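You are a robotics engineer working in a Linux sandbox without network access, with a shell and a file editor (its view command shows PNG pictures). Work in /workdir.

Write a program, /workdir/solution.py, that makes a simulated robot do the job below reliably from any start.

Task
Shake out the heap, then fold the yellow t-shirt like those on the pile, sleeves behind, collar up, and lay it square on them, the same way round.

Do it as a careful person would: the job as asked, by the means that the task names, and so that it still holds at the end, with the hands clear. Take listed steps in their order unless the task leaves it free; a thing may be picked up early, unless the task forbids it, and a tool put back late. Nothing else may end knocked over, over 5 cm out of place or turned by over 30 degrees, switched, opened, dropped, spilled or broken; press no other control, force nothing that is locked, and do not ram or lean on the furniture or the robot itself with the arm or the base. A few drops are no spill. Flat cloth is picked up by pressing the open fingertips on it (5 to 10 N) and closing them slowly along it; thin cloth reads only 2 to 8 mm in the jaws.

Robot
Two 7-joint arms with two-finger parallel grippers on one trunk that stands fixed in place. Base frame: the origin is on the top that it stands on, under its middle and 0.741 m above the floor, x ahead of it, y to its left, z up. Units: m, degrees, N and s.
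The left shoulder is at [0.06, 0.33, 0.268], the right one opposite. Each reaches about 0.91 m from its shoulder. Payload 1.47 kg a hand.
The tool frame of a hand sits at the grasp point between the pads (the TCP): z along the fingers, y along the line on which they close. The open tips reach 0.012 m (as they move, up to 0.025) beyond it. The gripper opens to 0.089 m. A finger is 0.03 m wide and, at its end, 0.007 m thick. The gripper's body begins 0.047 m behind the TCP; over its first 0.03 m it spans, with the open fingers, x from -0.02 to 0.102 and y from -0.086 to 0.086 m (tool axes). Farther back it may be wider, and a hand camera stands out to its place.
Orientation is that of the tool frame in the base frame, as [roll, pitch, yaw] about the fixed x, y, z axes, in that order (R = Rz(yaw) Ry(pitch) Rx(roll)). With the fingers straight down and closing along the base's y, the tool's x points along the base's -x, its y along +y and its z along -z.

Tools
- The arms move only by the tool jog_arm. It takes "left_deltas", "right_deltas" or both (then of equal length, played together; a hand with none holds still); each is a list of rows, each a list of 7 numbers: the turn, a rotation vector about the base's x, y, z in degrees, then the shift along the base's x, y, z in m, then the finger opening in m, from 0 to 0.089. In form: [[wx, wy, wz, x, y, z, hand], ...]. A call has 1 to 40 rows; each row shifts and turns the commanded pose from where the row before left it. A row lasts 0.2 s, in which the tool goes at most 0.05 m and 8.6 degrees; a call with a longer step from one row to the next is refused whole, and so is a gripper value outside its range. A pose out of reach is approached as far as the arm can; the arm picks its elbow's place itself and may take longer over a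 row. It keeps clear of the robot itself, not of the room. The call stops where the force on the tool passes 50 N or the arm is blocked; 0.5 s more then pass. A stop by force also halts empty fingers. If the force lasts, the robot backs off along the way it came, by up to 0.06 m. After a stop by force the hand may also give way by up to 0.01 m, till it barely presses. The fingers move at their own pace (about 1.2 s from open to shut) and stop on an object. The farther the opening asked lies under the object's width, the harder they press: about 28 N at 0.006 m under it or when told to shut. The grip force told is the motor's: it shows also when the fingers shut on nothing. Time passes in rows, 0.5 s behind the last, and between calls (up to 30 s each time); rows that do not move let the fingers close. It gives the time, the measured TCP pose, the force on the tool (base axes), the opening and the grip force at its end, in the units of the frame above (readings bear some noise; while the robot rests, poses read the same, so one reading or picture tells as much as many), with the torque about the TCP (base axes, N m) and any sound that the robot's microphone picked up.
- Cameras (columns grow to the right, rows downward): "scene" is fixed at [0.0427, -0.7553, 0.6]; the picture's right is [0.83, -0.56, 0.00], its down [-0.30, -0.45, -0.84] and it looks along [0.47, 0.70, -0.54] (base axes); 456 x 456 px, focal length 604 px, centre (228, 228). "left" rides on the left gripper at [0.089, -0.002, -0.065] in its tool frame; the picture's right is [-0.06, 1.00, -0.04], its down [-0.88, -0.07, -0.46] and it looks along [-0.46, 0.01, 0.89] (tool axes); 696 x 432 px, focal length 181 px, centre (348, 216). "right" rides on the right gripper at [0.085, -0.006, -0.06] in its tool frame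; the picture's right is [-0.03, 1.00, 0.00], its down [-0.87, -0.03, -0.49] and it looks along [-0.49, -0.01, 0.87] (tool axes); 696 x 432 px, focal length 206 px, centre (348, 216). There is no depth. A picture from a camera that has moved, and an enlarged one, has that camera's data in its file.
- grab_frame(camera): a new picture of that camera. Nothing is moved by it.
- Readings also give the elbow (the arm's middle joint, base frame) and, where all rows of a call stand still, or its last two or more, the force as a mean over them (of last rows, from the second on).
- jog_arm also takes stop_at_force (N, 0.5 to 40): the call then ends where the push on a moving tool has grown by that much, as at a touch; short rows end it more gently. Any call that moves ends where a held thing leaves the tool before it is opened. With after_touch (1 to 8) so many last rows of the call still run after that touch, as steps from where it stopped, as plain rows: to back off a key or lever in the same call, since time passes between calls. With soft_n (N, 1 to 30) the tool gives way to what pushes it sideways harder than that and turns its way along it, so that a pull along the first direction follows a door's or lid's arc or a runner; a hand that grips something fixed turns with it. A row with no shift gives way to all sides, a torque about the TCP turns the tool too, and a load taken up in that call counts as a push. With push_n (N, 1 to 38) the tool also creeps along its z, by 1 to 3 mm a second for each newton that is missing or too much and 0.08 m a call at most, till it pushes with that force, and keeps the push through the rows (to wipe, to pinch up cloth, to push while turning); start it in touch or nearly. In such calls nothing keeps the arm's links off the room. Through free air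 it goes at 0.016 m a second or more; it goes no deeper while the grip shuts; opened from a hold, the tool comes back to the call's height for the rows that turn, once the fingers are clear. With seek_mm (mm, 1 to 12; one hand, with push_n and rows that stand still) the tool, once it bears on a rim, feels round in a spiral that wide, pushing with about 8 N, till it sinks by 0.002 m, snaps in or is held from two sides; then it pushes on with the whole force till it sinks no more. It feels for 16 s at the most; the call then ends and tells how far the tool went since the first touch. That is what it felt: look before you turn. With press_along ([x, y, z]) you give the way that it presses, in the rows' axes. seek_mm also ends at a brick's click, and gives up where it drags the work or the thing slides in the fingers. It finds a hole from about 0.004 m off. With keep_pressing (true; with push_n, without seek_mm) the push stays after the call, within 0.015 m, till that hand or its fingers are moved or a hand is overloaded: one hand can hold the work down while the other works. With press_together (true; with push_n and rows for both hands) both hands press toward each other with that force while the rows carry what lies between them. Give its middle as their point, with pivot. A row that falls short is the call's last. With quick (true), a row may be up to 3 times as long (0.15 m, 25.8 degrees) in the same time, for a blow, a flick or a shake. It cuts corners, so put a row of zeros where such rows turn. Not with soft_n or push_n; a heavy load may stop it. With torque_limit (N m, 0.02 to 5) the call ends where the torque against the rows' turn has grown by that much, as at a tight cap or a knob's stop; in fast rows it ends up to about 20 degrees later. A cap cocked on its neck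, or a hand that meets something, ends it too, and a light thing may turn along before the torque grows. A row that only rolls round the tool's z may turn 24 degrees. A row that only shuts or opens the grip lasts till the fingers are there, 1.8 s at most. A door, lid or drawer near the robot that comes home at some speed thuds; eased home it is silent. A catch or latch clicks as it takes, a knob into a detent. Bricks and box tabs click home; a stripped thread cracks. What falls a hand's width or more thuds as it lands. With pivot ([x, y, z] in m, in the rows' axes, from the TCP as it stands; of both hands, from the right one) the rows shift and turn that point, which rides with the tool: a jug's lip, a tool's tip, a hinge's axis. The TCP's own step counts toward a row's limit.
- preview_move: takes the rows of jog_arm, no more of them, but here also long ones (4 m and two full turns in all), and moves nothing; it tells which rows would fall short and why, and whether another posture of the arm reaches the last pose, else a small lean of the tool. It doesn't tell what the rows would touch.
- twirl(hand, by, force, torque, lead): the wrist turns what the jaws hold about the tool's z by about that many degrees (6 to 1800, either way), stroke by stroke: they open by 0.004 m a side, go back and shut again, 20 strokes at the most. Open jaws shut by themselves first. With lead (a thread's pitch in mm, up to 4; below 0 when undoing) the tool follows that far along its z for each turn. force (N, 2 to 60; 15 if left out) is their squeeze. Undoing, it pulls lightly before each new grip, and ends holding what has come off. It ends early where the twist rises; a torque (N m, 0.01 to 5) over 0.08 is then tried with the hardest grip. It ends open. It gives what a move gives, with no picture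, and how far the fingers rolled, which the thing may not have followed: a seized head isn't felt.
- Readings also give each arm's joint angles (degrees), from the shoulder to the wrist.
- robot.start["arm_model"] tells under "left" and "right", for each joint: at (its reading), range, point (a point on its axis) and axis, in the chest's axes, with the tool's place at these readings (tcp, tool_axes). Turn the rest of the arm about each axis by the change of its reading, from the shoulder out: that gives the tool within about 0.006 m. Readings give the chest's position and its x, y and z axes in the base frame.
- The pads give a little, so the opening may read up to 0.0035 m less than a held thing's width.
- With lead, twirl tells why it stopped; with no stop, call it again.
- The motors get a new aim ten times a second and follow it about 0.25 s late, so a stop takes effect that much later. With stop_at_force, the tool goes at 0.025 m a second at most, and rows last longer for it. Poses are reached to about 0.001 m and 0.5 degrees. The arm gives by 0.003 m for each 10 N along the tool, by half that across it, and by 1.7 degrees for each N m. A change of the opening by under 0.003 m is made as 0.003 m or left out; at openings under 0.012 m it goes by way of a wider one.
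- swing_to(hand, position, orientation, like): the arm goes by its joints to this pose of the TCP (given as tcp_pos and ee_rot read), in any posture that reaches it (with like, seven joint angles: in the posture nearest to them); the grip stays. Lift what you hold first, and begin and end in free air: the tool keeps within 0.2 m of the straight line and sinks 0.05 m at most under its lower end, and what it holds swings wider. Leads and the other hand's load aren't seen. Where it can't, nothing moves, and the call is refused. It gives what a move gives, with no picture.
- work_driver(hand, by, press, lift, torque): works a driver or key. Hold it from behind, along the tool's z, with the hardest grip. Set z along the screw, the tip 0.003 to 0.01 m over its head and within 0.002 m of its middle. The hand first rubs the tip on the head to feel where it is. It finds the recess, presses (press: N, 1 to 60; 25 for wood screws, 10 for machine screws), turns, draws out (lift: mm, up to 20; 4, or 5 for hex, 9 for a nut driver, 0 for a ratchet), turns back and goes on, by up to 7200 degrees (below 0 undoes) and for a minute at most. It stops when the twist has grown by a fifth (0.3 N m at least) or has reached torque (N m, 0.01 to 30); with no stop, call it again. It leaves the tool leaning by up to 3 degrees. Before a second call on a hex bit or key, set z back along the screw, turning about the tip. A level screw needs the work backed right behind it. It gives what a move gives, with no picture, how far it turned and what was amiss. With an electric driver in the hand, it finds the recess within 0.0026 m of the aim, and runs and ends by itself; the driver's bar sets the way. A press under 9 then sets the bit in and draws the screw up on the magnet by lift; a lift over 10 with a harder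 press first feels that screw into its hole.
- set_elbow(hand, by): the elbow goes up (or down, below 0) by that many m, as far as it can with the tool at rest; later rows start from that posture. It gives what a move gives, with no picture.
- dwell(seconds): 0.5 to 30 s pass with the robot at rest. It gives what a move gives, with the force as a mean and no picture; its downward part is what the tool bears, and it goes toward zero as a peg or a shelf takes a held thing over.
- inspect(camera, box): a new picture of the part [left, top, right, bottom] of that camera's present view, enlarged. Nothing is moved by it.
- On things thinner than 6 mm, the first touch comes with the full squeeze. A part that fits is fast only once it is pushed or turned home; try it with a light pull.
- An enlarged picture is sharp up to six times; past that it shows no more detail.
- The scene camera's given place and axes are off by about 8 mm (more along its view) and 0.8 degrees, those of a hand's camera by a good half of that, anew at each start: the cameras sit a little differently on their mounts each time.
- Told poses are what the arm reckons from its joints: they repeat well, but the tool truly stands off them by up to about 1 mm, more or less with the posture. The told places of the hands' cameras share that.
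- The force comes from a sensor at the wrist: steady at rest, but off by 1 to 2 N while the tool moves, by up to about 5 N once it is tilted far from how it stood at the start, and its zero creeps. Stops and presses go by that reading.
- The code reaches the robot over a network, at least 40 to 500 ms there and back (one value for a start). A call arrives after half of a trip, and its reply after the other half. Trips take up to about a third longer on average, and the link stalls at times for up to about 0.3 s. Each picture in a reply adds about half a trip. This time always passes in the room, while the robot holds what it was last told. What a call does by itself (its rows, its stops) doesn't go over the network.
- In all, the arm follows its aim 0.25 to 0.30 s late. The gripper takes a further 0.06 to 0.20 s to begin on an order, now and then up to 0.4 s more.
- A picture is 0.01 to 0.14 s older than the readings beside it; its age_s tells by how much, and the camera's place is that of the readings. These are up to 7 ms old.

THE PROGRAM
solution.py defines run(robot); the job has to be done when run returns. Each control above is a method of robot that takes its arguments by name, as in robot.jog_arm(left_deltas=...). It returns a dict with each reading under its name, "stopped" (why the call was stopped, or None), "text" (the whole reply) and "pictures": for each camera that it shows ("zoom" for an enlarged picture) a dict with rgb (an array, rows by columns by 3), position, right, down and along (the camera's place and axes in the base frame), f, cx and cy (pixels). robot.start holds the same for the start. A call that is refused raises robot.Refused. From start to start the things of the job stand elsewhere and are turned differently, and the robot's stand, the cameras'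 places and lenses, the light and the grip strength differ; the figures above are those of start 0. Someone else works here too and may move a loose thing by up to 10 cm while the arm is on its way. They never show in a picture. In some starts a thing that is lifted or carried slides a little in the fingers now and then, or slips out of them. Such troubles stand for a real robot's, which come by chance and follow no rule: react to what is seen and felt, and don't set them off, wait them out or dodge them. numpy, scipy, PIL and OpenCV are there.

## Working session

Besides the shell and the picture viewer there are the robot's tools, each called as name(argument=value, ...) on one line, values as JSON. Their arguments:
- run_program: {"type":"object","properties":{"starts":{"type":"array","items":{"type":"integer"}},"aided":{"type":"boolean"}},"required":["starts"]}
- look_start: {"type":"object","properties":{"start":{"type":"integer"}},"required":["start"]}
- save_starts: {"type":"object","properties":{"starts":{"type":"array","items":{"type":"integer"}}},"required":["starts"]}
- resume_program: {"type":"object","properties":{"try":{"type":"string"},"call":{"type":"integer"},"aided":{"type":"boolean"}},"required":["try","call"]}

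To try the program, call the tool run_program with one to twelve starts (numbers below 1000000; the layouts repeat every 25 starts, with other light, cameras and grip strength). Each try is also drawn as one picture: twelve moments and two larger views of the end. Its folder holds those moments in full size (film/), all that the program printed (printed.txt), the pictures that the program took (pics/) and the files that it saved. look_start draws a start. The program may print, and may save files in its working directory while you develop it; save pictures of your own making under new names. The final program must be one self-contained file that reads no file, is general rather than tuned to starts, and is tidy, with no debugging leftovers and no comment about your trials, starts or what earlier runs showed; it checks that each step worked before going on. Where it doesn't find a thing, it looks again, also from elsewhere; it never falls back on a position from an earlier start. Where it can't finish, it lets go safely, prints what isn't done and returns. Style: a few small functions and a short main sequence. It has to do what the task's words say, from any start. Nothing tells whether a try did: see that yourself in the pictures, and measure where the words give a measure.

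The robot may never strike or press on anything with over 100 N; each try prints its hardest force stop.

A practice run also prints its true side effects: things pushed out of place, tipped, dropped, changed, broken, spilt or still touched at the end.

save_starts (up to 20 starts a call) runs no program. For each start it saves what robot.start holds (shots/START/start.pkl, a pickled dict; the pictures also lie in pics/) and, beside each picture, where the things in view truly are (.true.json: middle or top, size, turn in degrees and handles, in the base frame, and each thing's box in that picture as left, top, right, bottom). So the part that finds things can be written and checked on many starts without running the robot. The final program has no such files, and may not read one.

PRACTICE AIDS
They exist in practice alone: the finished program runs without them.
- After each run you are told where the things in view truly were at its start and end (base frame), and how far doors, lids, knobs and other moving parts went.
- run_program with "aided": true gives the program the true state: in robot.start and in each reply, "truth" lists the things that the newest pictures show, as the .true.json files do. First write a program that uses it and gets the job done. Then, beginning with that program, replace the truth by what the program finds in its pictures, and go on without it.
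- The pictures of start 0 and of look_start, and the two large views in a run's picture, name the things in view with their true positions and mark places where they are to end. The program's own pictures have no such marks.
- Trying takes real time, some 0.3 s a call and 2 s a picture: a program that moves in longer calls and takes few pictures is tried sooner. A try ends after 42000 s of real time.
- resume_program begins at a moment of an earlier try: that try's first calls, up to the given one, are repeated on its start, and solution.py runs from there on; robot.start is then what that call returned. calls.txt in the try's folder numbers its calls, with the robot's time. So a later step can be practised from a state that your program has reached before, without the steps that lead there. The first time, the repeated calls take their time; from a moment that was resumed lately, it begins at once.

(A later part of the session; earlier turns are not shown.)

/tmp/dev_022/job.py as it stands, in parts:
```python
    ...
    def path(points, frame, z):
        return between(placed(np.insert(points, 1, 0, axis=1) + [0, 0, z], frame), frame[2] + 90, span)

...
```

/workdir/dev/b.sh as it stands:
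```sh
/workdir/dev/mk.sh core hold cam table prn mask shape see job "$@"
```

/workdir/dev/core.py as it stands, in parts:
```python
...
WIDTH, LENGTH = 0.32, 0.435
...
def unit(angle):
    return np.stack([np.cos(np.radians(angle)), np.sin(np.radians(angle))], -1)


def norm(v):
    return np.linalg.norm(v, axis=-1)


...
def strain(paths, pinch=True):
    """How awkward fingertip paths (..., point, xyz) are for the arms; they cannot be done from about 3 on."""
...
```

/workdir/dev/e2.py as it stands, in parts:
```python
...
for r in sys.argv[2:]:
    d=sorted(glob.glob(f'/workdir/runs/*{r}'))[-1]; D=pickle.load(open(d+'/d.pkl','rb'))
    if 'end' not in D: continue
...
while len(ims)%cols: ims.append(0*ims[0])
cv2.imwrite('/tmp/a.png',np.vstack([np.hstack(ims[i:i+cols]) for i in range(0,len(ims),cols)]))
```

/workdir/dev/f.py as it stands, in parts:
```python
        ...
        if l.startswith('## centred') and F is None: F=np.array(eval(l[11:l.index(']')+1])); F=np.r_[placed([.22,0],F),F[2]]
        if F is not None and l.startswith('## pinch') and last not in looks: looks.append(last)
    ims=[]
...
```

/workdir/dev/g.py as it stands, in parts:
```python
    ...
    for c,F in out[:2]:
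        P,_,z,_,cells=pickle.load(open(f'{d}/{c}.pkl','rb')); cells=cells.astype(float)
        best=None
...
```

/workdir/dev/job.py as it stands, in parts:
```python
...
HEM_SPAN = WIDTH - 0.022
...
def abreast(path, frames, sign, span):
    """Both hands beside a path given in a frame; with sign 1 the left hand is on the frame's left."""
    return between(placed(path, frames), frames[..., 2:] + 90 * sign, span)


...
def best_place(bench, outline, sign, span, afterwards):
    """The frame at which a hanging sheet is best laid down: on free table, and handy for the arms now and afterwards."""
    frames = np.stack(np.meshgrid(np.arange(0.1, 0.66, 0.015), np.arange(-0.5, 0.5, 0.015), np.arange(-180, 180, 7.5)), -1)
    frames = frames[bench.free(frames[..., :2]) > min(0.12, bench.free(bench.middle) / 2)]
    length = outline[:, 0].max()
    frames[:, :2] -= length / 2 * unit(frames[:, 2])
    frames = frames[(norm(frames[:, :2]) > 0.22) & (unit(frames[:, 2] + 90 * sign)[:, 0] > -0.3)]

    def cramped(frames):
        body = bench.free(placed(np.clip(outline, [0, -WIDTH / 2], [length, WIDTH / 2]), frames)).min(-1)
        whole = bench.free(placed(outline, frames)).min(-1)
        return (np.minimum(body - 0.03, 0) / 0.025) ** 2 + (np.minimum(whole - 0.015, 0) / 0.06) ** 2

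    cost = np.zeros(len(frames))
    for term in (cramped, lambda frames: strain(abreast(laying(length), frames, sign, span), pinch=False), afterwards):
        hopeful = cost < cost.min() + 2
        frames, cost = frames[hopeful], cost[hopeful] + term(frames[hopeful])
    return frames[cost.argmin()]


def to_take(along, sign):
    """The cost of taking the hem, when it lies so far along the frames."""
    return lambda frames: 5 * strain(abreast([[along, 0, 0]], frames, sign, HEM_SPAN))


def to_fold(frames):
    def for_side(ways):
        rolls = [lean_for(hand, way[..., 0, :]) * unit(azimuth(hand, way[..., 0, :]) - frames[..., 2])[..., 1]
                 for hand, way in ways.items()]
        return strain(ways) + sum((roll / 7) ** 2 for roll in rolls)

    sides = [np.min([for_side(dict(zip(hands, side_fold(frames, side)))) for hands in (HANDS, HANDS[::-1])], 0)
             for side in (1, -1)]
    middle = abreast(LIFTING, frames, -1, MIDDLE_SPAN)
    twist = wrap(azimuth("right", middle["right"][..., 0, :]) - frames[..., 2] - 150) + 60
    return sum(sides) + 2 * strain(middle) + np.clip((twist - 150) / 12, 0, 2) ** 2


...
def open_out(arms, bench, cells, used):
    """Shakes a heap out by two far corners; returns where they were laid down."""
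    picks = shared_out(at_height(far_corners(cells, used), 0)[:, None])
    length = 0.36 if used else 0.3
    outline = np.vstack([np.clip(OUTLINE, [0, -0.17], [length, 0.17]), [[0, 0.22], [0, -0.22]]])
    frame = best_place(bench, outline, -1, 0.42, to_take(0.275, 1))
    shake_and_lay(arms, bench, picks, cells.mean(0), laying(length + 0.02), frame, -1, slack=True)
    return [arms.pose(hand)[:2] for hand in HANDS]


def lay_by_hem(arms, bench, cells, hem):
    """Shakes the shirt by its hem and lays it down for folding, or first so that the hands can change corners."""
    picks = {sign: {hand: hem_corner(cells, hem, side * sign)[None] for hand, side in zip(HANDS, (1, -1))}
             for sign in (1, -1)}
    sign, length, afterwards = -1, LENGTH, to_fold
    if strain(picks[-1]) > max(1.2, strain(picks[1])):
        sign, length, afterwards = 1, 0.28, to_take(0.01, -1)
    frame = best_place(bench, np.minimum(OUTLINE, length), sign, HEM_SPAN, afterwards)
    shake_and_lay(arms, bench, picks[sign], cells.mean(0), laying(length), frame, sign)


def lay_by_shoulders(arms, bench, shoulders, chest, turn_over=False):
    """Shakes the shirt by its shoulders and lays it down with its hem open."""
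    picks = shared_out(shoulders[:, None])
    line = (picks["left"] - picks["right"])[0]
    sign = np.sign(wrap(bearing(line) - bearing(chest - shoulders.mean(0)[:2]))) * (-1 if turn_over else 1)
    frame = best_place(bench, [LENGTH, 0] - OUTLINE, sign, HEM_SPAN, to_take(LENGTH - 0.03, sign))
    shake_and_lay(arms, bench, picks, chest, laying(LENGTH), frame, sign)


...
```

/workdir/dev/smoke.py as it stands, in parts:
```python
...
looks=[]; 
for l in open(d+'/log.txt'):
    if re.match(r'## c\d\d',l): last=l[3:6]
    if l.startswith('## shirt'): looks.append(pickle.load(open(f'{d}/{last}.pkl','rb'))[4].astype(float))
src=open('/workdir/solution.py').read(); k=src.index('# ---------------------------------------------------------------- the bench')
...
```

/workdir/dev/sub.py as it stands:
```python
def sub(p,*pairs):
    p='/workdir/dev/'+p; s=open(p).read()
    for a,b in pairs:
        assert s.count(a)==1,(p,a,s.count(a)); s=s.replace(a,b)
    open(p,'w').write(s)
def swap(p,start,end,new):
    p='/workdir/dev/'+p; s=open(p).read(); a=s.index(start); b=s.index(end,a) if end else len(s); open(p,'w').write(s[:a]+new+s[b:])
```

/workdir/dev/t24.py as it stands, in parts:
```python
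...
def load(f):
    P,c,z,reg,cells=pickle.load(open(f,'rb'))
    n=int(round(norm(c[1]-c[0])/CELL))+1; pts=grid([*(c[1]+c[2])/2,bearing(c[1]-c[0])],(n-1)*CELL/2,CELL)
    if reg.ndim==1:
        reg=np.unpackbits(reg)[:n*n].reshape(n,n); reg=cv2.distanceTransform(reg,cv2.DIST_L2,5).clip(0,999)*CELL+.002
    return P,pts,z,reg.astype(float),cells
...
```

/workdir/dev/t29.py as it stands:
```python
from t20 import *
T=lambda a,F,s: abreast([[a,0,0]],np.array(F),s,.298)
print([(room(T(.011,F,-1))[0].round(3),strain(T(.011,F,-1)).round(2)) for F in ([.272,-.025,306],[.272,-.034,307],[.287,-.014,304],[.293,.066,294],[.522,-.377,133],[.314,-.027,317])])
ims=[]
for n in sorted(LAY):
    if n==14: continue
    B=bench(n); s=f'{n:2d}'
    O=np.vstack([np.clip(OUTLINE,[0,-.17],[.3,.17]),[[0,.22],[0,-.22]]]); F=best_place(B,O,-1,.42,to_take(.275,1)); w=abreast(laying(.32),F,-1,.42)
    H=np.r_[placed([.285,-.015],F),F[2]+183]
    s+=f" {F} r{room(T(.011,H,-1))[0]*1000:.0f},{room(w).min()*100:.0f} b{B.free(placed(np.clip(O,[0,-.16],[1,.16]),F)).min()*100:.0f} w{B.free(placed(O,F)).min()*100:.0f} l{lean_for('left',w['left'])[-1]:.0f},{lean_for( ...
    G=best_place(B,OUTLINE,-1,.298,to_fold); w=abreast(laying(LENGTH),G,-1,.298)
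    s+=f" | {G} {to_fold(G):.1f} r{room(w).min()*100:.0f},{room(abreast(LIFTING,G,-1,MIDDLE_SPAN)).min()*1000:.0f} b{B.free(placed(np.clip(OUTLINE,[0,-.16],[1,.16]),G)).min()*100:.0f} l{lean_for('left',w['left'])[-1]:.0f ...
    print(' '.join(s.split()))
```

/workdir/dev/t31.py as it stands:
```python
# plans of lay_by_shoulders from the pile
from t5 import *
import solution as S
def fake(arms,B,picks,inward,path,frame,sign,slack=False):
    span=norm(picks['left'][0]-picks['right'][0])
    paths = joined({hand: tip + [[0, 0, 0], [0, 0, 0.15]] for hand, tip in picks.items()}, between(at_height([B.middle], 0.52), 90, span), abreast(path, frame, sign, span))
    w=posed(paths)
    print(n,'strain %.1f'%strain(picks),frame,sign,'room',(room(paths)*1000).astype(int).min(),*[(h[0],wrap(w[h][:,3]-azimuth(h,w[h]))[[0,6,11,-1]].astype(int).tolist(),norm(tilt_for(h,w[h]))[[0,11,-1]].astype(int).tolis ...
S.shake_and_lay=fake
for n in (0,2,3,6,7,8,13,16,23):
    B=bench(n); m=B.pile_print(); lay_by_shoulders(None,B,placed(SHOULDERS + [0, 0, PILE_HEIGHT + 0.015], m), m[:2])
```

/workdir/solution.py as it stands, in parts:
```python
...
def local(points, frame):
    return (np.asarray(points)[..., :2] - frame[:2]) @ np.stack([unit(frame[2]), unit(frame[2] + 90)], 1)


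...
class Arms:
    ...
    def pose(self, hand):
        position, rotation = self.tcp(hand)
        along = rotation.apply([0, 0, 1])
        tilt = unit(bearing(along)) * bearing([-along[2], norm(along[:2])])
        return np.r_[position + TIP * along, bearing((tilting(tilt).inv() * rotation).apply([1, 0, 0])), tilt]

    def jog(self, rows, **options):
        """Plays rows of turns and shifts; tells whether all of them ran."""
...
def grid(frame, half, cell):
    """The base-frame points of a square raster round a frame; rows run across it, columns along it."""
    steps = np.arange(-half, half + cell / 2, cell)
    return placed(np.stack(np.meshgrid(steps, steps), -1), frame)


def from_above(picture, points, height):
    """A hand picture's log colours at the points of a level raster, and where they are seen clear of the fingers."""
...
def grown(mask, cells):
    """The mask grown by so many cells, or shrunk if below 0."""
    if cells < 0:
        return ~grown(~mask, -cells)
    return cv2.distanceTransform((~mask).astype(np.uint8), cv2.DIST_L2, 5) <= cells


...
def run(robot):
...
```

```bash
cd /workdir/dev; python3 - <<'E'
from sub import *
sub('job.py',('''sign, HEM_SPAN, to_take(LENGTH - 0.03, sign))''','''sign, HEM_SPAN, to_take(sign, 0.02, LENGTH - 0.03))'''),
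('''    frames = frames[(norm(frames[:, :2]) > 0.22) & (unit(frames[:, 2] + 90 * sign)[:, 0] > -0.3)]
''',''),('to_take(0.275, 1)','to_take(1, 0.275)'),('to_take(0.01, -1)','to_take(-1, 0.01)'))
swap('job.py','def to_take','def to_fold','''def to_take(sign, *places):
    """The cost of taking the shirt by both its sides, so far along the frames."""
    return lambda frames: sum(5 * strain(abreast([[along, 0, 0]], frames, sign, HEM_SPAN)) for along in places)


''')
E
sed -i 's/to_take(.275,1)/to_take(1,.275)/' t29.py; ./b.sh; python3 t31.py;  ./b.sh dbg dbg2 res x12
```

```text
0 strain 5.8 [  0.19  -0.   -45.  ] 1.0 room -7 ('l', [0, -37, -84, -77], [6, 52, 3]) ('r', [-140, -107, -126, 154], [26, 52, 16])
2 strain 0.7 [  0.16  -0.   -45.  ] 1.0 room 23 ('l', [140, 145, 97, 107], [2, 48, 3]) ('r', [59, 72, 53, -31], [17, 48, 15])
3 strain 23.3 [ 0.27 -0.23 37.5 ] 1.0 room -39 ('l', [-16, -42, -31, 16], [15, 14, 3]) ('r', [-142, -114, -80, -65], [35, 36, 16])
6 strain 0.7 [ 0.2  -0.29  0.  ] 1.0 room 18 ('l', [84, 146, 131, 164], [3, 57, 3]) ('r', [9, 89, 92, 99], [17, 45, 20])
7 strain 1.1 [ 0.35 -0.34 45.  ] 1.0 room -26 ('l', [32, -51, -19, 21], [3, 23, 3]) ('r', [-73, -103, -67, -38], [17, 37, 17])
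8 strain 0.7 [ 0.21 -0.27  7.5 ] 1.0 room 19 ('l', [-6, -34, -45, -9], [3, 46, 3]) ('r', [-127, -87, -87, -80], [17, 34, 18])
13 strain 20.8 [ 0.2  -0.13 22.5 ] 1.0 room -36 ('l', [-5, -52, -46, 3], [13, 16, 2]) ('r', [-111, -121, -95, -105], [33, 30, 16])
16 strain 2.5 [  0.23   0.07 -37.5 ] 1.0 room 7 ('l', [47, -43, -87, -82], [6, 45, 3]) ('r', [-111, -117, -132, 165], [23, 47, 17])
23 strain 0.7 [ 0.3  -0.31 30.  ] 1.0 room -4 ('l', [13, -49, -31, 8], [3, 33, 2]) ('r', [-89, -102, -76, -54], [17, 35, 17])
```

```bash
cd /workdir/dev; python3 - <<'E'
from sub import *
sub('job.py',('''sign, HEM_SPAN, to_take(sign, 0.02, LENGTH - 0.03))''','''sign, norm(line), to_take(sign, 0.02, LENGTH - 0.03))'''))
E
./b.sh dbg dbg2 res x12; python3 smoke.py 047_start552 2>&1 | tail -2 | cut -c1-150
```

```text
mm centre [429,2] corners [[429,2],[429,2],[429,2],[429,2]] own_corners [[429,2],[429,2],[429,2],[429,2]] neck [429,2] top -0.034
smoke done [11]
```

run_program(starts=[588,591,578,600,652,581], aided=true)

```text
start 588: the program ran to its end; ended at 808 s after 439 calls; force stops 0; side effects: none; picture: runs/051_start588/film.png
truly, at the start (base frame, m): yellow t-shirt middle [0.421, -0.149, 0.027], its own corners (two of the hem, then the upper outer ends) [[0.354, -0.107, -0.003], [0.418, -0.142, -0.003], [0.404, -0.258, -0.004], [0.421, -0.055, -0.004]], the middle of its top edge [0.476, -0.216, 0.0], 21% lying open; folded t-shirt middle [0.256, 0.253, 0.026], turned 136.0 degrees; folded t-shirt middle [0.252, 0.255, 0.005], turned 133.0 degrees
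truly, at the end (base frame, m): yellow t-shirt middle [0.463, -0.11, 0.004], its own corners (two of the hem, then the upper outer ends) [[0.295, -0.024, -0.003], [0.231, -0.239, 0.006], [0.421, 0.021, 0.005], [0.621, -0.065, -0.004]], the middle of its top edge [0.645, -0.089, 0.017], 50% lying open
end t=228 ([-0.003, -0.003], -1.7, 0.035) [-0.126 -0.111] [0.109 0.1  ]
mm centre [-15,-2] corners [[90,-91],[78,96],[-111,81],[-109,-89]] own_corners [[89,53],[80,-48],[24,30],[7,-46]] neck [96,-4] top 0.036
FAILED t=228 forced
STOP t=455.2 None ["right hand out of reach, approached as far as the arm can: row 16 (row 16: the arm would meet the robot's body; short by 0.008 m and 0.0 degrees)"]
FAILED t=455 the shirt slipped or the arms were stopped
STOP t=723.1 None ["right hand out of reach, approached as far as the arm can: row 16 (row 16: the arm would meet the robot's body; short by 0.007 m and 0.0 degrees)"]
FAILED t=723 the shirt slipped or the arms were stopped
OVER

start 591: the program ran to its end; ended at 790 s after 540 calls; force stops 0; side effects: none; picture: runs/051_start591/film.png
truly, at the start (base frame, m): yellow t-shirt middle [0.344, -0.306, 0.03], its own corners (two of the hem, then the upper outer ends) [[0.276, -0.265, 0.0], [0.341, -0.299, 0.0], [0.329, -0.415, -0.001], [0.342, -0.212, -0.001]], the middle of its top edge [0.401, -0.372, 0.004], 21% lying open; folded t-shirt middle [0.167, 0.18, 0.03], turned 142.0 degrees; folded t-shirt middle [0.162, 0.182, 0.008], turned 140.0 degrees
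truly, at the end (base frame, m): yellow t-shirt middle [0.479, -0.23, 0.012], its own corners (two of the hem, then the upper outer ends) [[0.464, -0.172, 0.005], [0.639, -0.048, 0.001], [0.394, -0.115, 0.007], [0.323, -0.391, 0.014]], the middle of its top edge [0.396, -0.36, 0.02], 34% lying open
end t=185 ([0.0, 0.002], 2.9, 0.035) [-0.125 -0.109] [0.113 0.102]
mm centre [-11,-1] corners [[78,-99],[86,96],[-111,78],[-107,-85]] own_corners [[67,41],[65,-77],[22,34],[37,-44]] neck [93,3] top 0.04
FAILED t=185 forced
STOP t=209.9 None ['left hand out of reach, approached as far as the arm can: row 16 (row 16: joint 1 at its end (1 is at the shoulder); short by 0.005 m and 1.0 degrees)']
FAILED t=210 the shirt slipped or the arms were stopped
FAILED t=618 the shirt does not come to lie flat
OVER

start 578: the program ran to its end; ended at 794 s after 454 calls; force stops 0; side effects: none; picture: runs/051_start578/film.png
truly, at the start (base frame, m): yellow t-shirt middle [0.478, -0.181, 0.03], its own corners (two of the hem, then the upper outer ends) [[0.407, -0.146, 0.0], [0.474, -0.174, 0.0], [0.472, -0.291, -0.001], [0.468, -0.087, -0.001]], the middle of its top edge [0.54, -0.242, 0.004], 21% lying open
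truly, at the end (base frame, m): yellow t-shirt middle [0.402, -0.105, 0.004], its own corners (two of the hem, then the upper outer ends) [[0.178, -0.057, 0.005], [0.247, -0.286, 0.015], [0.602, -0.226, 0.011], [0.383, 0.114, -0.001]], the middle of its top edge [0.547, -0.028, 0.0], 81% lying open
end t=222 ([0.006, -0.004], -1.2, 0.029) [-0.118 -0.11 ] [0.118 0.107]
mm centre [-7,-6] corners [[91,92],[-105,76],[-108,-85],[80,-111]] own_corners [[77,46],[79,-57],[65,3],[54,-25]] neck [105,-7] top 0.042
FAILED t=222 forced
STOP t=535.6 None ["right hand out of reach, approached as far as the arm can: row 15 (row 15: the arm would meet the robot's body; short by 0.01 m and 0.0 degrees)"]
FAILED t=536 the shirt slipped or the arms were stopped
STOP t=541.8 None ['left hand out of reach, approached as far as the arm can: row 14 (row 14: joint 7 at its end (1 is at the shoulder); short by 0.017 m and 4.0 degrees)']
STOP t=545.5 None ['left hand out of reach, approached as far as the arm can: row 1 (row 1: joint 7 at its end (1 is at the shoulder); short by 0.046 m and 19.0 degrees)']
drop
STOP t=587.6 None ['left hand out of reach, approached as far as the arm can: row 2 (row 2: the arm is stretched; short by 0.022 m and 0.0 degrees)']
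FAILED t=589 dropped
OVER

start 600: the program ran to its end; ended at 794 s after 452 calls; force stops 0; side effects: none; picture: runs/051_start600/film.png
truly, at the start (base frame, m): yellow t-shirt middle [0.414, -0.262, 0.031], its own corners (two of the hem, then the upper outer ends) [[0.353, -0.211, 0.0], [0.411, -0.255, 0.0], [0.382, -0.368, 0.0], [0.426, -0.169, 0.0]], the middle of its top edge [0.459, -0.336, 0.004], 20% lying open; folded t-shirt middle [0.213, 0.15, 0.03], turned 113.0 degrees; folded t-shirt middle [0.212, 0.159, 0.009], turned 110.0 degrees
truly, at the end (base frame, m): yellow t-shirt middle [0.427, -0.187, 0.007], its own corners (two of the hem, then the upper outer ends) [[0.197, -0.339, 0.015], [0.357, -0.148, 0.006], [0.647, -0.194, 0.013], [0.268, -0.043, 0.002]], the middle of its top edge [0.522, -0.059, 0.003], 60% lying open
end t=225 ([0.005, -0.0], 1.8, 0.036) [-0.118 -0.101] [0.113 0.107]
mm centre [-11,0] corners [[86,99],[-104,89],[-100,-91],[92,-80]] own_corners [[65,37],[64,-38],[24,23],[43,-25]] neck [94,2] top 0.049
FAILED t=225 forced
STOP t=697.0 None ['left hand out of reach, approached as far as the arm can: row 9 (row 9: the arm would meet the other arm; short by 0.02 m and 1.0 degrees)']
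STOP t=701.6 stopped in row 2 (left hand): the arm was blocked (arm near the other arm); the commanded pose is now the measured one ['left hand out of reach, approached as far as the arm can: row 2 (row 2: the arm would meet the other arm; short by 0.01 m and 1.0 degrees)']
STOP t=713.7 None ['left hand out of reach, approached as far as the arm can: row 4 (row 4: the arm would meet the other arm; short by 0.028 m and 0.0 degrees)']
FAILED t=714 the shirt slipped or the arms were stopped
OVER

start 652: the program ran to its end; ended at 817 s after 481 calls; force stops 1, the hardest at 78 N; side effects: child pile was pushed out of place; picture: runs/051_start652/film.png
truly, at the start (base frame, m): yellow t-shirt middle [0.257, -0.275, 0.031], its own corners (two of the hem, then the upper outer ends) [[0.229, -0.201, 0.001], [0.258, -0.268, 0.001], [0.178, -0.352, 0.0], [0.314, -0.2, 0.0]], the middle of its top edge [0.261, -0.362, 0.005], 21% lying open; folded t-shirt middle [0.385, 0.188, 0.031], turned 115.0 degrees; folded t-shirt middle [0.384, 0.2, 0.009], turned 113.0 degrees
truly, at the end (base frame, m): yellow t-shirt middle [0.297, -0.079, 0.009], its own corners (two of the hem, then the upper outer ends) [[0.44, -0.259, 0.002], [0.52, -0.052, 0.001], [0.276, -0.021, 0.007], [0.166, -0.231, 0.0]], the middle of its top edge [0.135, 0.008, 0.001], 69% lying open
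end t=217 ([-0.004, -0.002], -1.9, 0.034) [-0.12  -0.104] [0.106 0.1  ]
mm centre [-17,0] corners [[84,-96],[80,98],[-112,85],[-114,-88]] own_corners [[84,57],[85,-66],[-1,22],[27,-40]] neck [91,-5] top 0.042
FAILED t=217 forced
STOP t=355.3 None ["right hand out of reach, approached as far as the arm can: row 17 (row 17: the arm would meet the robot's body; short by 0.008 m and 2.0 degrees)"]
FAILED t=355 the shirt slipped or the arms were stopped
STOP t=361.7 None ["right hand out of reach, approached as far as the arm can: row 12 (row 12: the arm would meet the robot's body; short by 0.006 m and 1.0 degrees)"]
STOP t=574.8 stopped in row 6 (left hand): the force on the tool passed its limit at 78 N (the readings are from after the stop); the commanded pose is now the measured one []
FAILED t=575 the hands do not get down to the cloth
end t=758 ([-0.002, -0.003], -1.6, 0.031) [-0.195 -0.117] [0.109 0.101]
mm centre [-15,2] corners [[92,-88],[91,86],[-103,92],[-107,-88]] own_corners [[76,78],[69,-76],[10,34],[31,-43]] neck [99,4] top 0.047
FAILED t=758 part of the shirt sticks out of the pile
OVER

start 581: the program ran to its end; ended at 536 s after 364 calls; force stops 0; side effects: none; picture: runs/051_start581/film.png
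truly, at the start (base frame, m): yellow t-shirt middle [0.31, -0.425, 0.024], its own corners (two of the hem, then the upper outer ends) [[0.307, -0.346, -0.007], [0.314, -0.418, -0.007], [0.21, -0.472, -0.007], [0.388, -0.371, -0.007]], the middle of its top edge [0.286, -0.508, -0.003], 21% lying open; folded t-shirt middle [0.44, 0.112, 0.023], turned 64.0 degrees; folded t-shirt middle [0.447, 0.114, 0.002], turned 61.0 degrees
truly, at the end (base frame, m): yellow t-shirt middle [0.293, -0.233, 0.007], its own corners (two of the hem, then the upper outer ends) [[0.012, -0.225, 0.001], [0.217, -0.227, -0.007], [0.476, -0.261, 0.02], [0.35, -0.16, -0.002]], the middle of its top edge [0.445, -0.252, -0.007], 33% lying open; folded t-shirt middle [0.44, 0.112, 0.023], turned 64.0 degrees; folded t-shirt middle [0.447, 0.114, 0.002], turned 61.0 degrees
end t=186 ([0.01, -0.009], -2.2, 0.039) [-0.118 -0.097] [0.11  0.096]
mm centre [-12,-4] corners [[87,83],[-109,78],[-106,-92],[98,-93]] own_corners [[56,33],[57,-46],[5,28],[46,-42]] neck [96,-21] top 0.046
FAILED t=186 forced
STOP t=230.5 None ['left hand out of reach, approached as far as the arm can: row 7 (row 7: the arm would meet the other arm; short by 0.014 m and 1.0 degrees)']
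STOP t=335.9 None ["right hand out of reach, approached as far as the arm can: row 12 (row 12: the arm would meet the robot's body; short by 0.032 m and 4.0 degrees)"]
FAILED t=336 the shirt slipped or the arms were stopped
STOP t=473.2 None ["right hand out of reach, approached as far as the arm can: row 12 (row 12: the arm would meet the robot's body; short by 0.034 m and 5.0 degrees)"]
FAILED t=473 the shirt slipped or the arms were stopped
STOP t=480.1 None ['left hand out of reach, approached as far as the arm can: row 14 (row 14: joint 7 at its end (1 is at the shoulder); short by 0.01 m and 2.0 degrees)']
STOP t=483.2 None ['left hand out of reach, approached as far as the arm can: row 1 (row 1: joint 7 at its end (1 is at the shoulder); short by 0.023 m and 18.0 degrees)']
STOP t=508.6 None ["right hand out of reach, approached as far as the arm can: row 7 (row 7: the arm would meet the robot's body; short by 0.069 m and 12.0 degrees)"]
STOP t=510.2 None ["right hand out of reach, approached as far as the arm can: row 1 (row 1: the arm would meet the robot's body; short by 0.01 m and 2.0 degrees)"]
STOP t=511.1 None ["right hand out of reach, approached as far as the arm can: row 1 (row 1: the arm would meet the robot's body; short by 0.012 m and 1.0 degrees)"]
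FAILED t=511 the hands do not get down to the cloth
STOP t=530.1 None ["right hand out of reach, approached as far as the arm can: row 7 (row 7: the arm would meet the robot's body; short by 0.069 m and 12.0 degrees)"]
STOP t=533.2 None ["right hand out of reach, approached as far as the arm can: row 1 (row 1: the arm would meet the robot's body; short by 0.009 m and 1.0 degrees)"]
STOP t=534.0 None ["right hand out of reach, approached as far as the arm can: row 1 (row 1: the arm would meet the robot's body; short by 0.012 m and 1.0 degrees)"]
FAILED t=534 the hands do not get down to the cloth
The shirt is not folded and on the pile: the hands do not get down to the cloth
```

```bash
cd /workdir; cat > dev/w.py <<'E'
# w.py size cols run[:from[:to]]... : each accepted look in base axes (x up, y left) with the next pinch points and the step taken
import sys; sys.path.insert(0,'/workdir')
import os,pickle,glob,re; os.chdir('/tmp')
from solution import *
S,cols=int(sys.argv[1]),int(sys.argv[2]); ims=[]; H=.33
for a in sys.argv[3:]:
    r,*rest=a.split(':'); d=sorted(glob.glob(f'/workdir/runs/*{r}'))[-1]; looks=[]
    for l in open(d+'/log.txt'):
        if re.match(r'## c\d\d',l): last=l[3:6]
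        elif l.startswith('## shirt'): looks.append([last,'',[]])
        elif l.startswith('jog'): jog=l
        elif not looks: pass
        elif l.startswith('## pinch'): looks[-1][2]+=[(t[0],t[1][:2]) for t in eval('['+jog[jog.index(" ('"):].replace(") (","),(")+']')]; looks[-1][1]+=' '+''.join('%d,'%(w*1e4) for w in eval(l[l.index('['):l.index(']')+1]))[:-1]
        elif l.startswith('## find_hem'): looks[-1][1]+='' if 'None' in l else 'H'
        elif l.startswith('## shoulders'): looks[-1][1]+='T' if 'True' in l else 'S'
        elif l.startswith('## FAILED'): looks[-1][1]+=' F'
    for c,label,picks in looks[slice(*map(int,rest),*[None]*(2-len(rest)))]:
        P,_,z,_,cells=pickle.load(open(f'{d}/{c}.pkl','rb')); F=np.r_[(cells.min(0)+cells.max(0))/2,0]; p=min(P,key=lambda p:norm(p['position'][:2]-F[:2]))
        col,seen=from_above(p,grid(F,H,2*H/(S-1)),z); im=np.clip(np.exp(col)-12,0,255).astype(np.uint8)[...,::-1].copy(); im[~seen]=60
        px=lambda q:np.clip(((local(q,F)+H)/2/H*(S-1)).round().astype(int),0,S-1); m=np.zeros((S,S),bool); ij=px(cells); m[ij[:,1],ij[:,0]]=1; im[grown(m,1)&~m]=(90,0,0)
        for h,q in picks[:2]: cv2.circle(im,tuple(px(np.array(q))),4,(255,0,0) if h=='l' else (0,0,255),2)
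        im=np.ascontiguousarray(np.rot90(im[::-1])); cv2.putText(im,r[-3:]+c+label,(2,12),0,.42,(255,255,255)); ims.append(im)
while len(ims)%cols: ims.append(0*ims[0])
cv2.imwrite('/tmp/a.png',np.vstack([np.hstack(ims[i:i+cols]) for i in range(0,len(ims),cols)]))
E
python3 dev/w.py 222 9 051_start588:5 051_start591:5 051_start578:5
```

```text
(no output)
```

View /tmp/a.png

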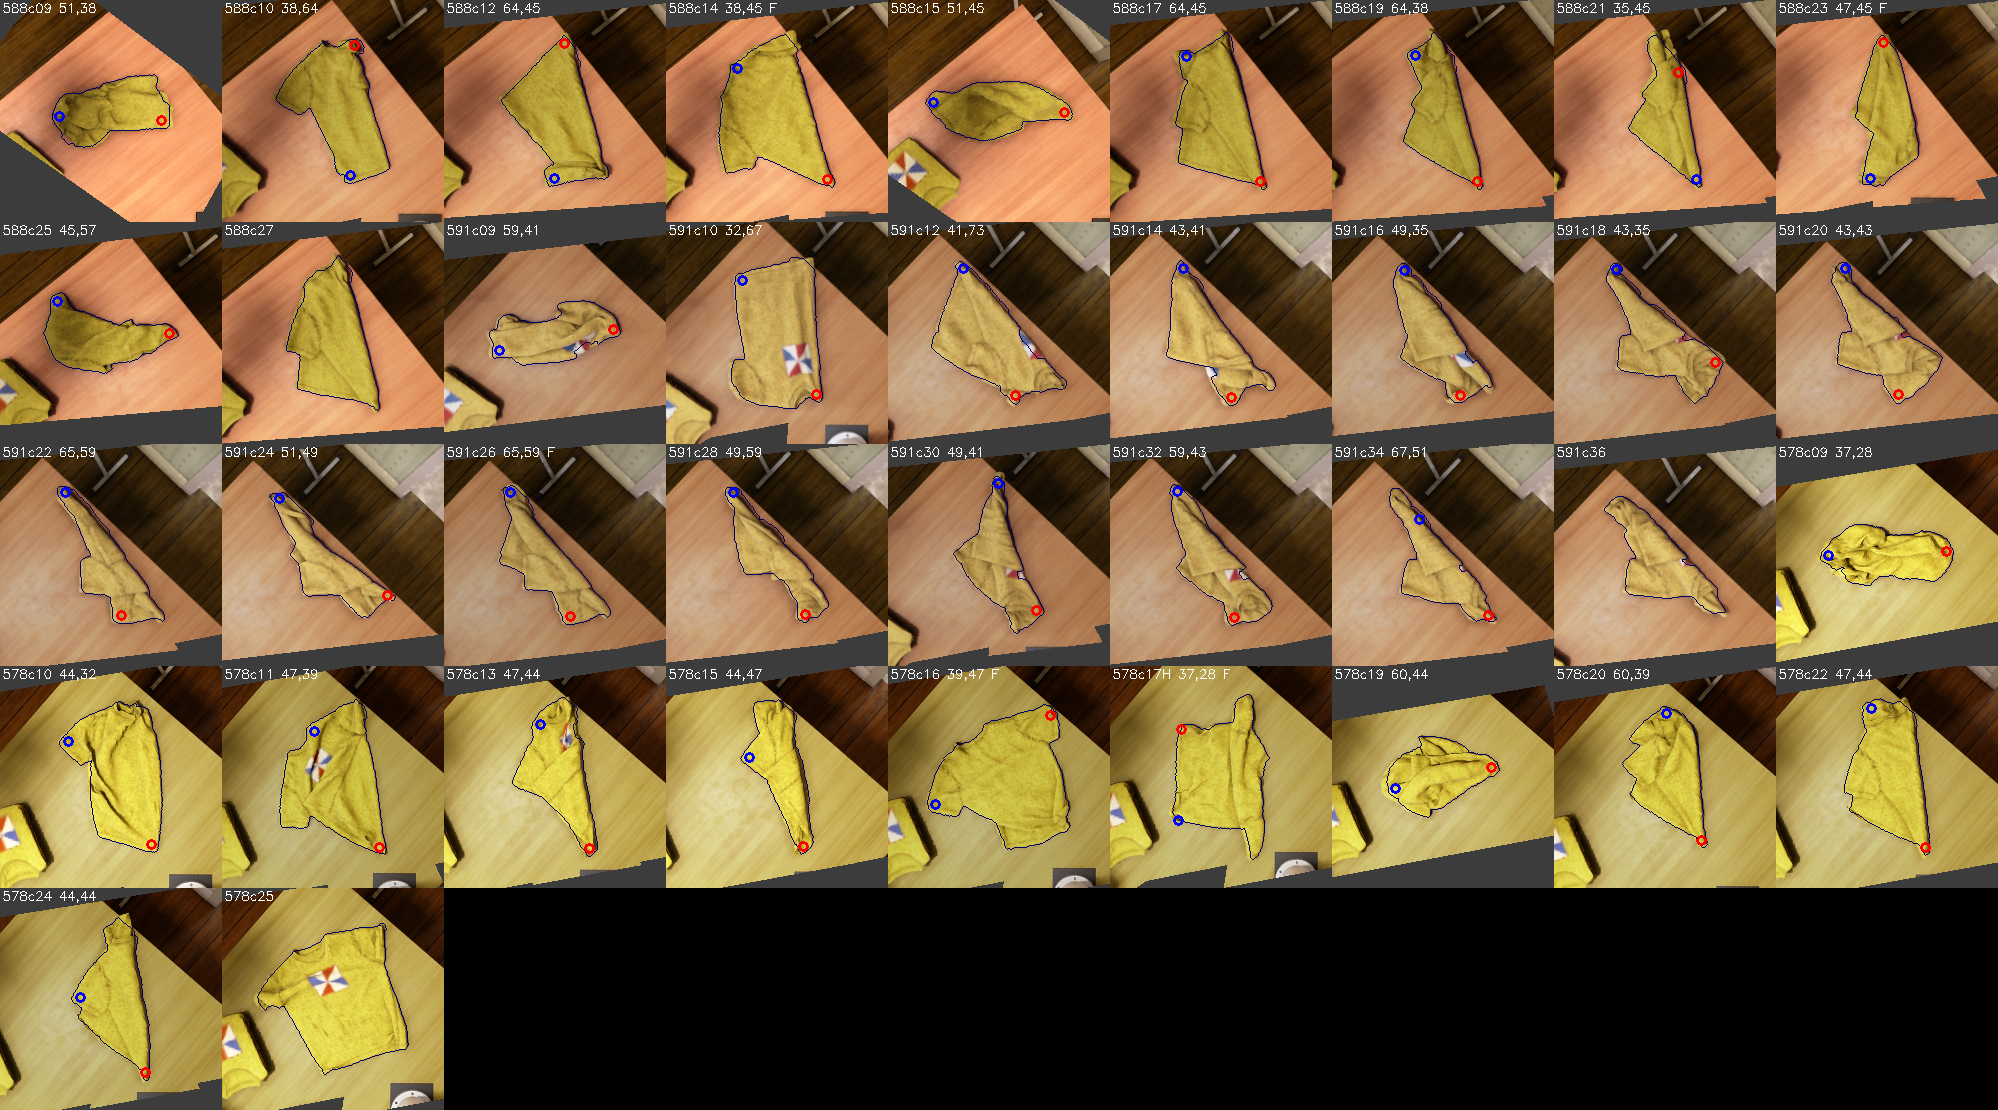

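```bash
cd /workdir; python3 dev/w.py 222 9 051_start600:5 051_start652:5 051_start581:5; for s in 588 578 652 581 591 600; do echo == $s; grep -B1 "^STOP" runs/051_start$s/log.txt | grep -B1 -E "body|joint|force on|other arm" | grep ^jog | python3 -c "
import sys
for l in list(sys.stdin)[:4]:
    t=eval('['+l[l.index(\" ('\"):].replace(') (','),(')+']'); print(l[:l.index(\" ('\")].split()[1],l.split('t=')[1][:5],*[(x[0],[round(v,2) for v in x[1][:3]],[int(v) for v in x[1][3:]],x[4]) for x in t])
" | tr -d "',"; done
```

```text
== 588
19 455.2 (l [0.65 -0.1 0.05] [15 4 -3] [31 61 9 50 -8 64 54]) (r [0.21 -0.21 0.06] [0 -1 0] [21 -53 26 180 26 54 21])
19 723.1 (l [0.65 -0.1 0.05] [-149 4 -3] [47 63 -25 50 25 65 -123]) (r [0.2 -0.21 0.06] [0 -1 0] [22 -52 26 180 25 53 23])
== 578
19 535.6 (l [0.64 -0.15 0.08] [-157 8 -6] [41 59 -4 49 4 59 -119]) (r [0.18 -0.2 0.09] [7 0 0] [26 -66 27 179 26 67 19])
55 541.8 (r [0.18 -0.2 0.15] [28 0 0] [27 -70 16 171 16 78 1]) (l [0.49 0.2 0.28] [110 3 -3] [-25 103 148 108 -90 145 -175])
7 545.5 (l [0.48 0.2 0.35] [110 3 -3] [-22 92 153 97 -86 148 -175]) (r [0.2 -0.18 0.25] [28 -1 1] [23 -59 13 151 13 87 1])
== 652
20 355.3 (l [0.6 -0.28 0.04] [-15 16 -18] [49 66 -2 50 2 38 31]) (r [0.14 -0.27 0.05] [15 -16 -13] [38 -47 0 180 0 68 22])
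53 361.7 (r [0.14 -0.27 0.12] [25 -8 -6] [27 -79 9 177 8 92 2]) (l [0.47 0.14 0.26] [8 8 -8] [37 -14 -13 126 1 57 31])
6 574.8 (l [0.34 0.06 0.02] [38 0 0] [26 5 17 146 -3 28 85]) (r [0.17 -0.16 0.02] [52 -1 -1] [37 -31 29 178 27 35 -12])
== 581
7 230.5 (l [0.23 -0.21 0.17] [-89 0 -3] [77 17 -5 101 2 57 -18]) (r [0.22 -0.36 0.16] [-90 0 17] [-34 -63 1 168 15 84 53])
23 335.9 (l [0.57 -0.25 0.14] [-14 11 -12] [44 54 9 51 -9 58 37]) (r [0.11 -0.23 0.17] [-44 -1 -2] [48 -85 10 171 9 96 94])
23 473.2 (l [0.57 -0.25 0.14] [-164 12 -13] [44 55 8 50 -8 56 -112]) (r [0.11 -0.23 0.17] [0 -2 -3] [44 -85 13 171 12 98 46])
55 480.1 (r [0.11 -0.23 0.19] [37 -1 -3] [62 -81 1 167 1 98 25]) (l [0.45 0.18 0.32] [100 5 -6] [-16 103 159 110 -86 152 -175])
== 591
17 209.9 (l [0.38 -0.01 0.51] [-88 1 -4] [176 -27 -89 51 -33 118 -22]) (r [0.39 -0.15 0.51] [-88 2 13] [12 -16 4 85 14 104 110])
6 211.8 (l [0.38 -0.01 0.51] [-87 2 -5] [175 -25 -92 50 -30 117 -23])
== 600
10 697.0 (l [0.2 -0.19 0.19] [15 1 0] [-41 -38 100 101 38 73 63]) (r [0.65 -0.24 0.18] [148 1 0] [5 23 3 89 -1 65 -139])
5 701.6 (l [0.2 -0.19 0.19] [15 1 0] [73 13 2 102 -2 62 91]) (r [0.65 -0.24 0.18] [149 1 0] [5 23 3 89 -1 65 -139])
19 713.7 (l [0.23 -0.3 0.1] [22 0 0] [50 48 37 73 -29 68 111]) (r [0.66 -0.24 0.13] [157 0 0] [2 30 7 88 -4 61 -146])
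6 715.6 (l [0.23 -0.3 0.11] [22 0 0] [50 47 37 72 -28 69 111])
```

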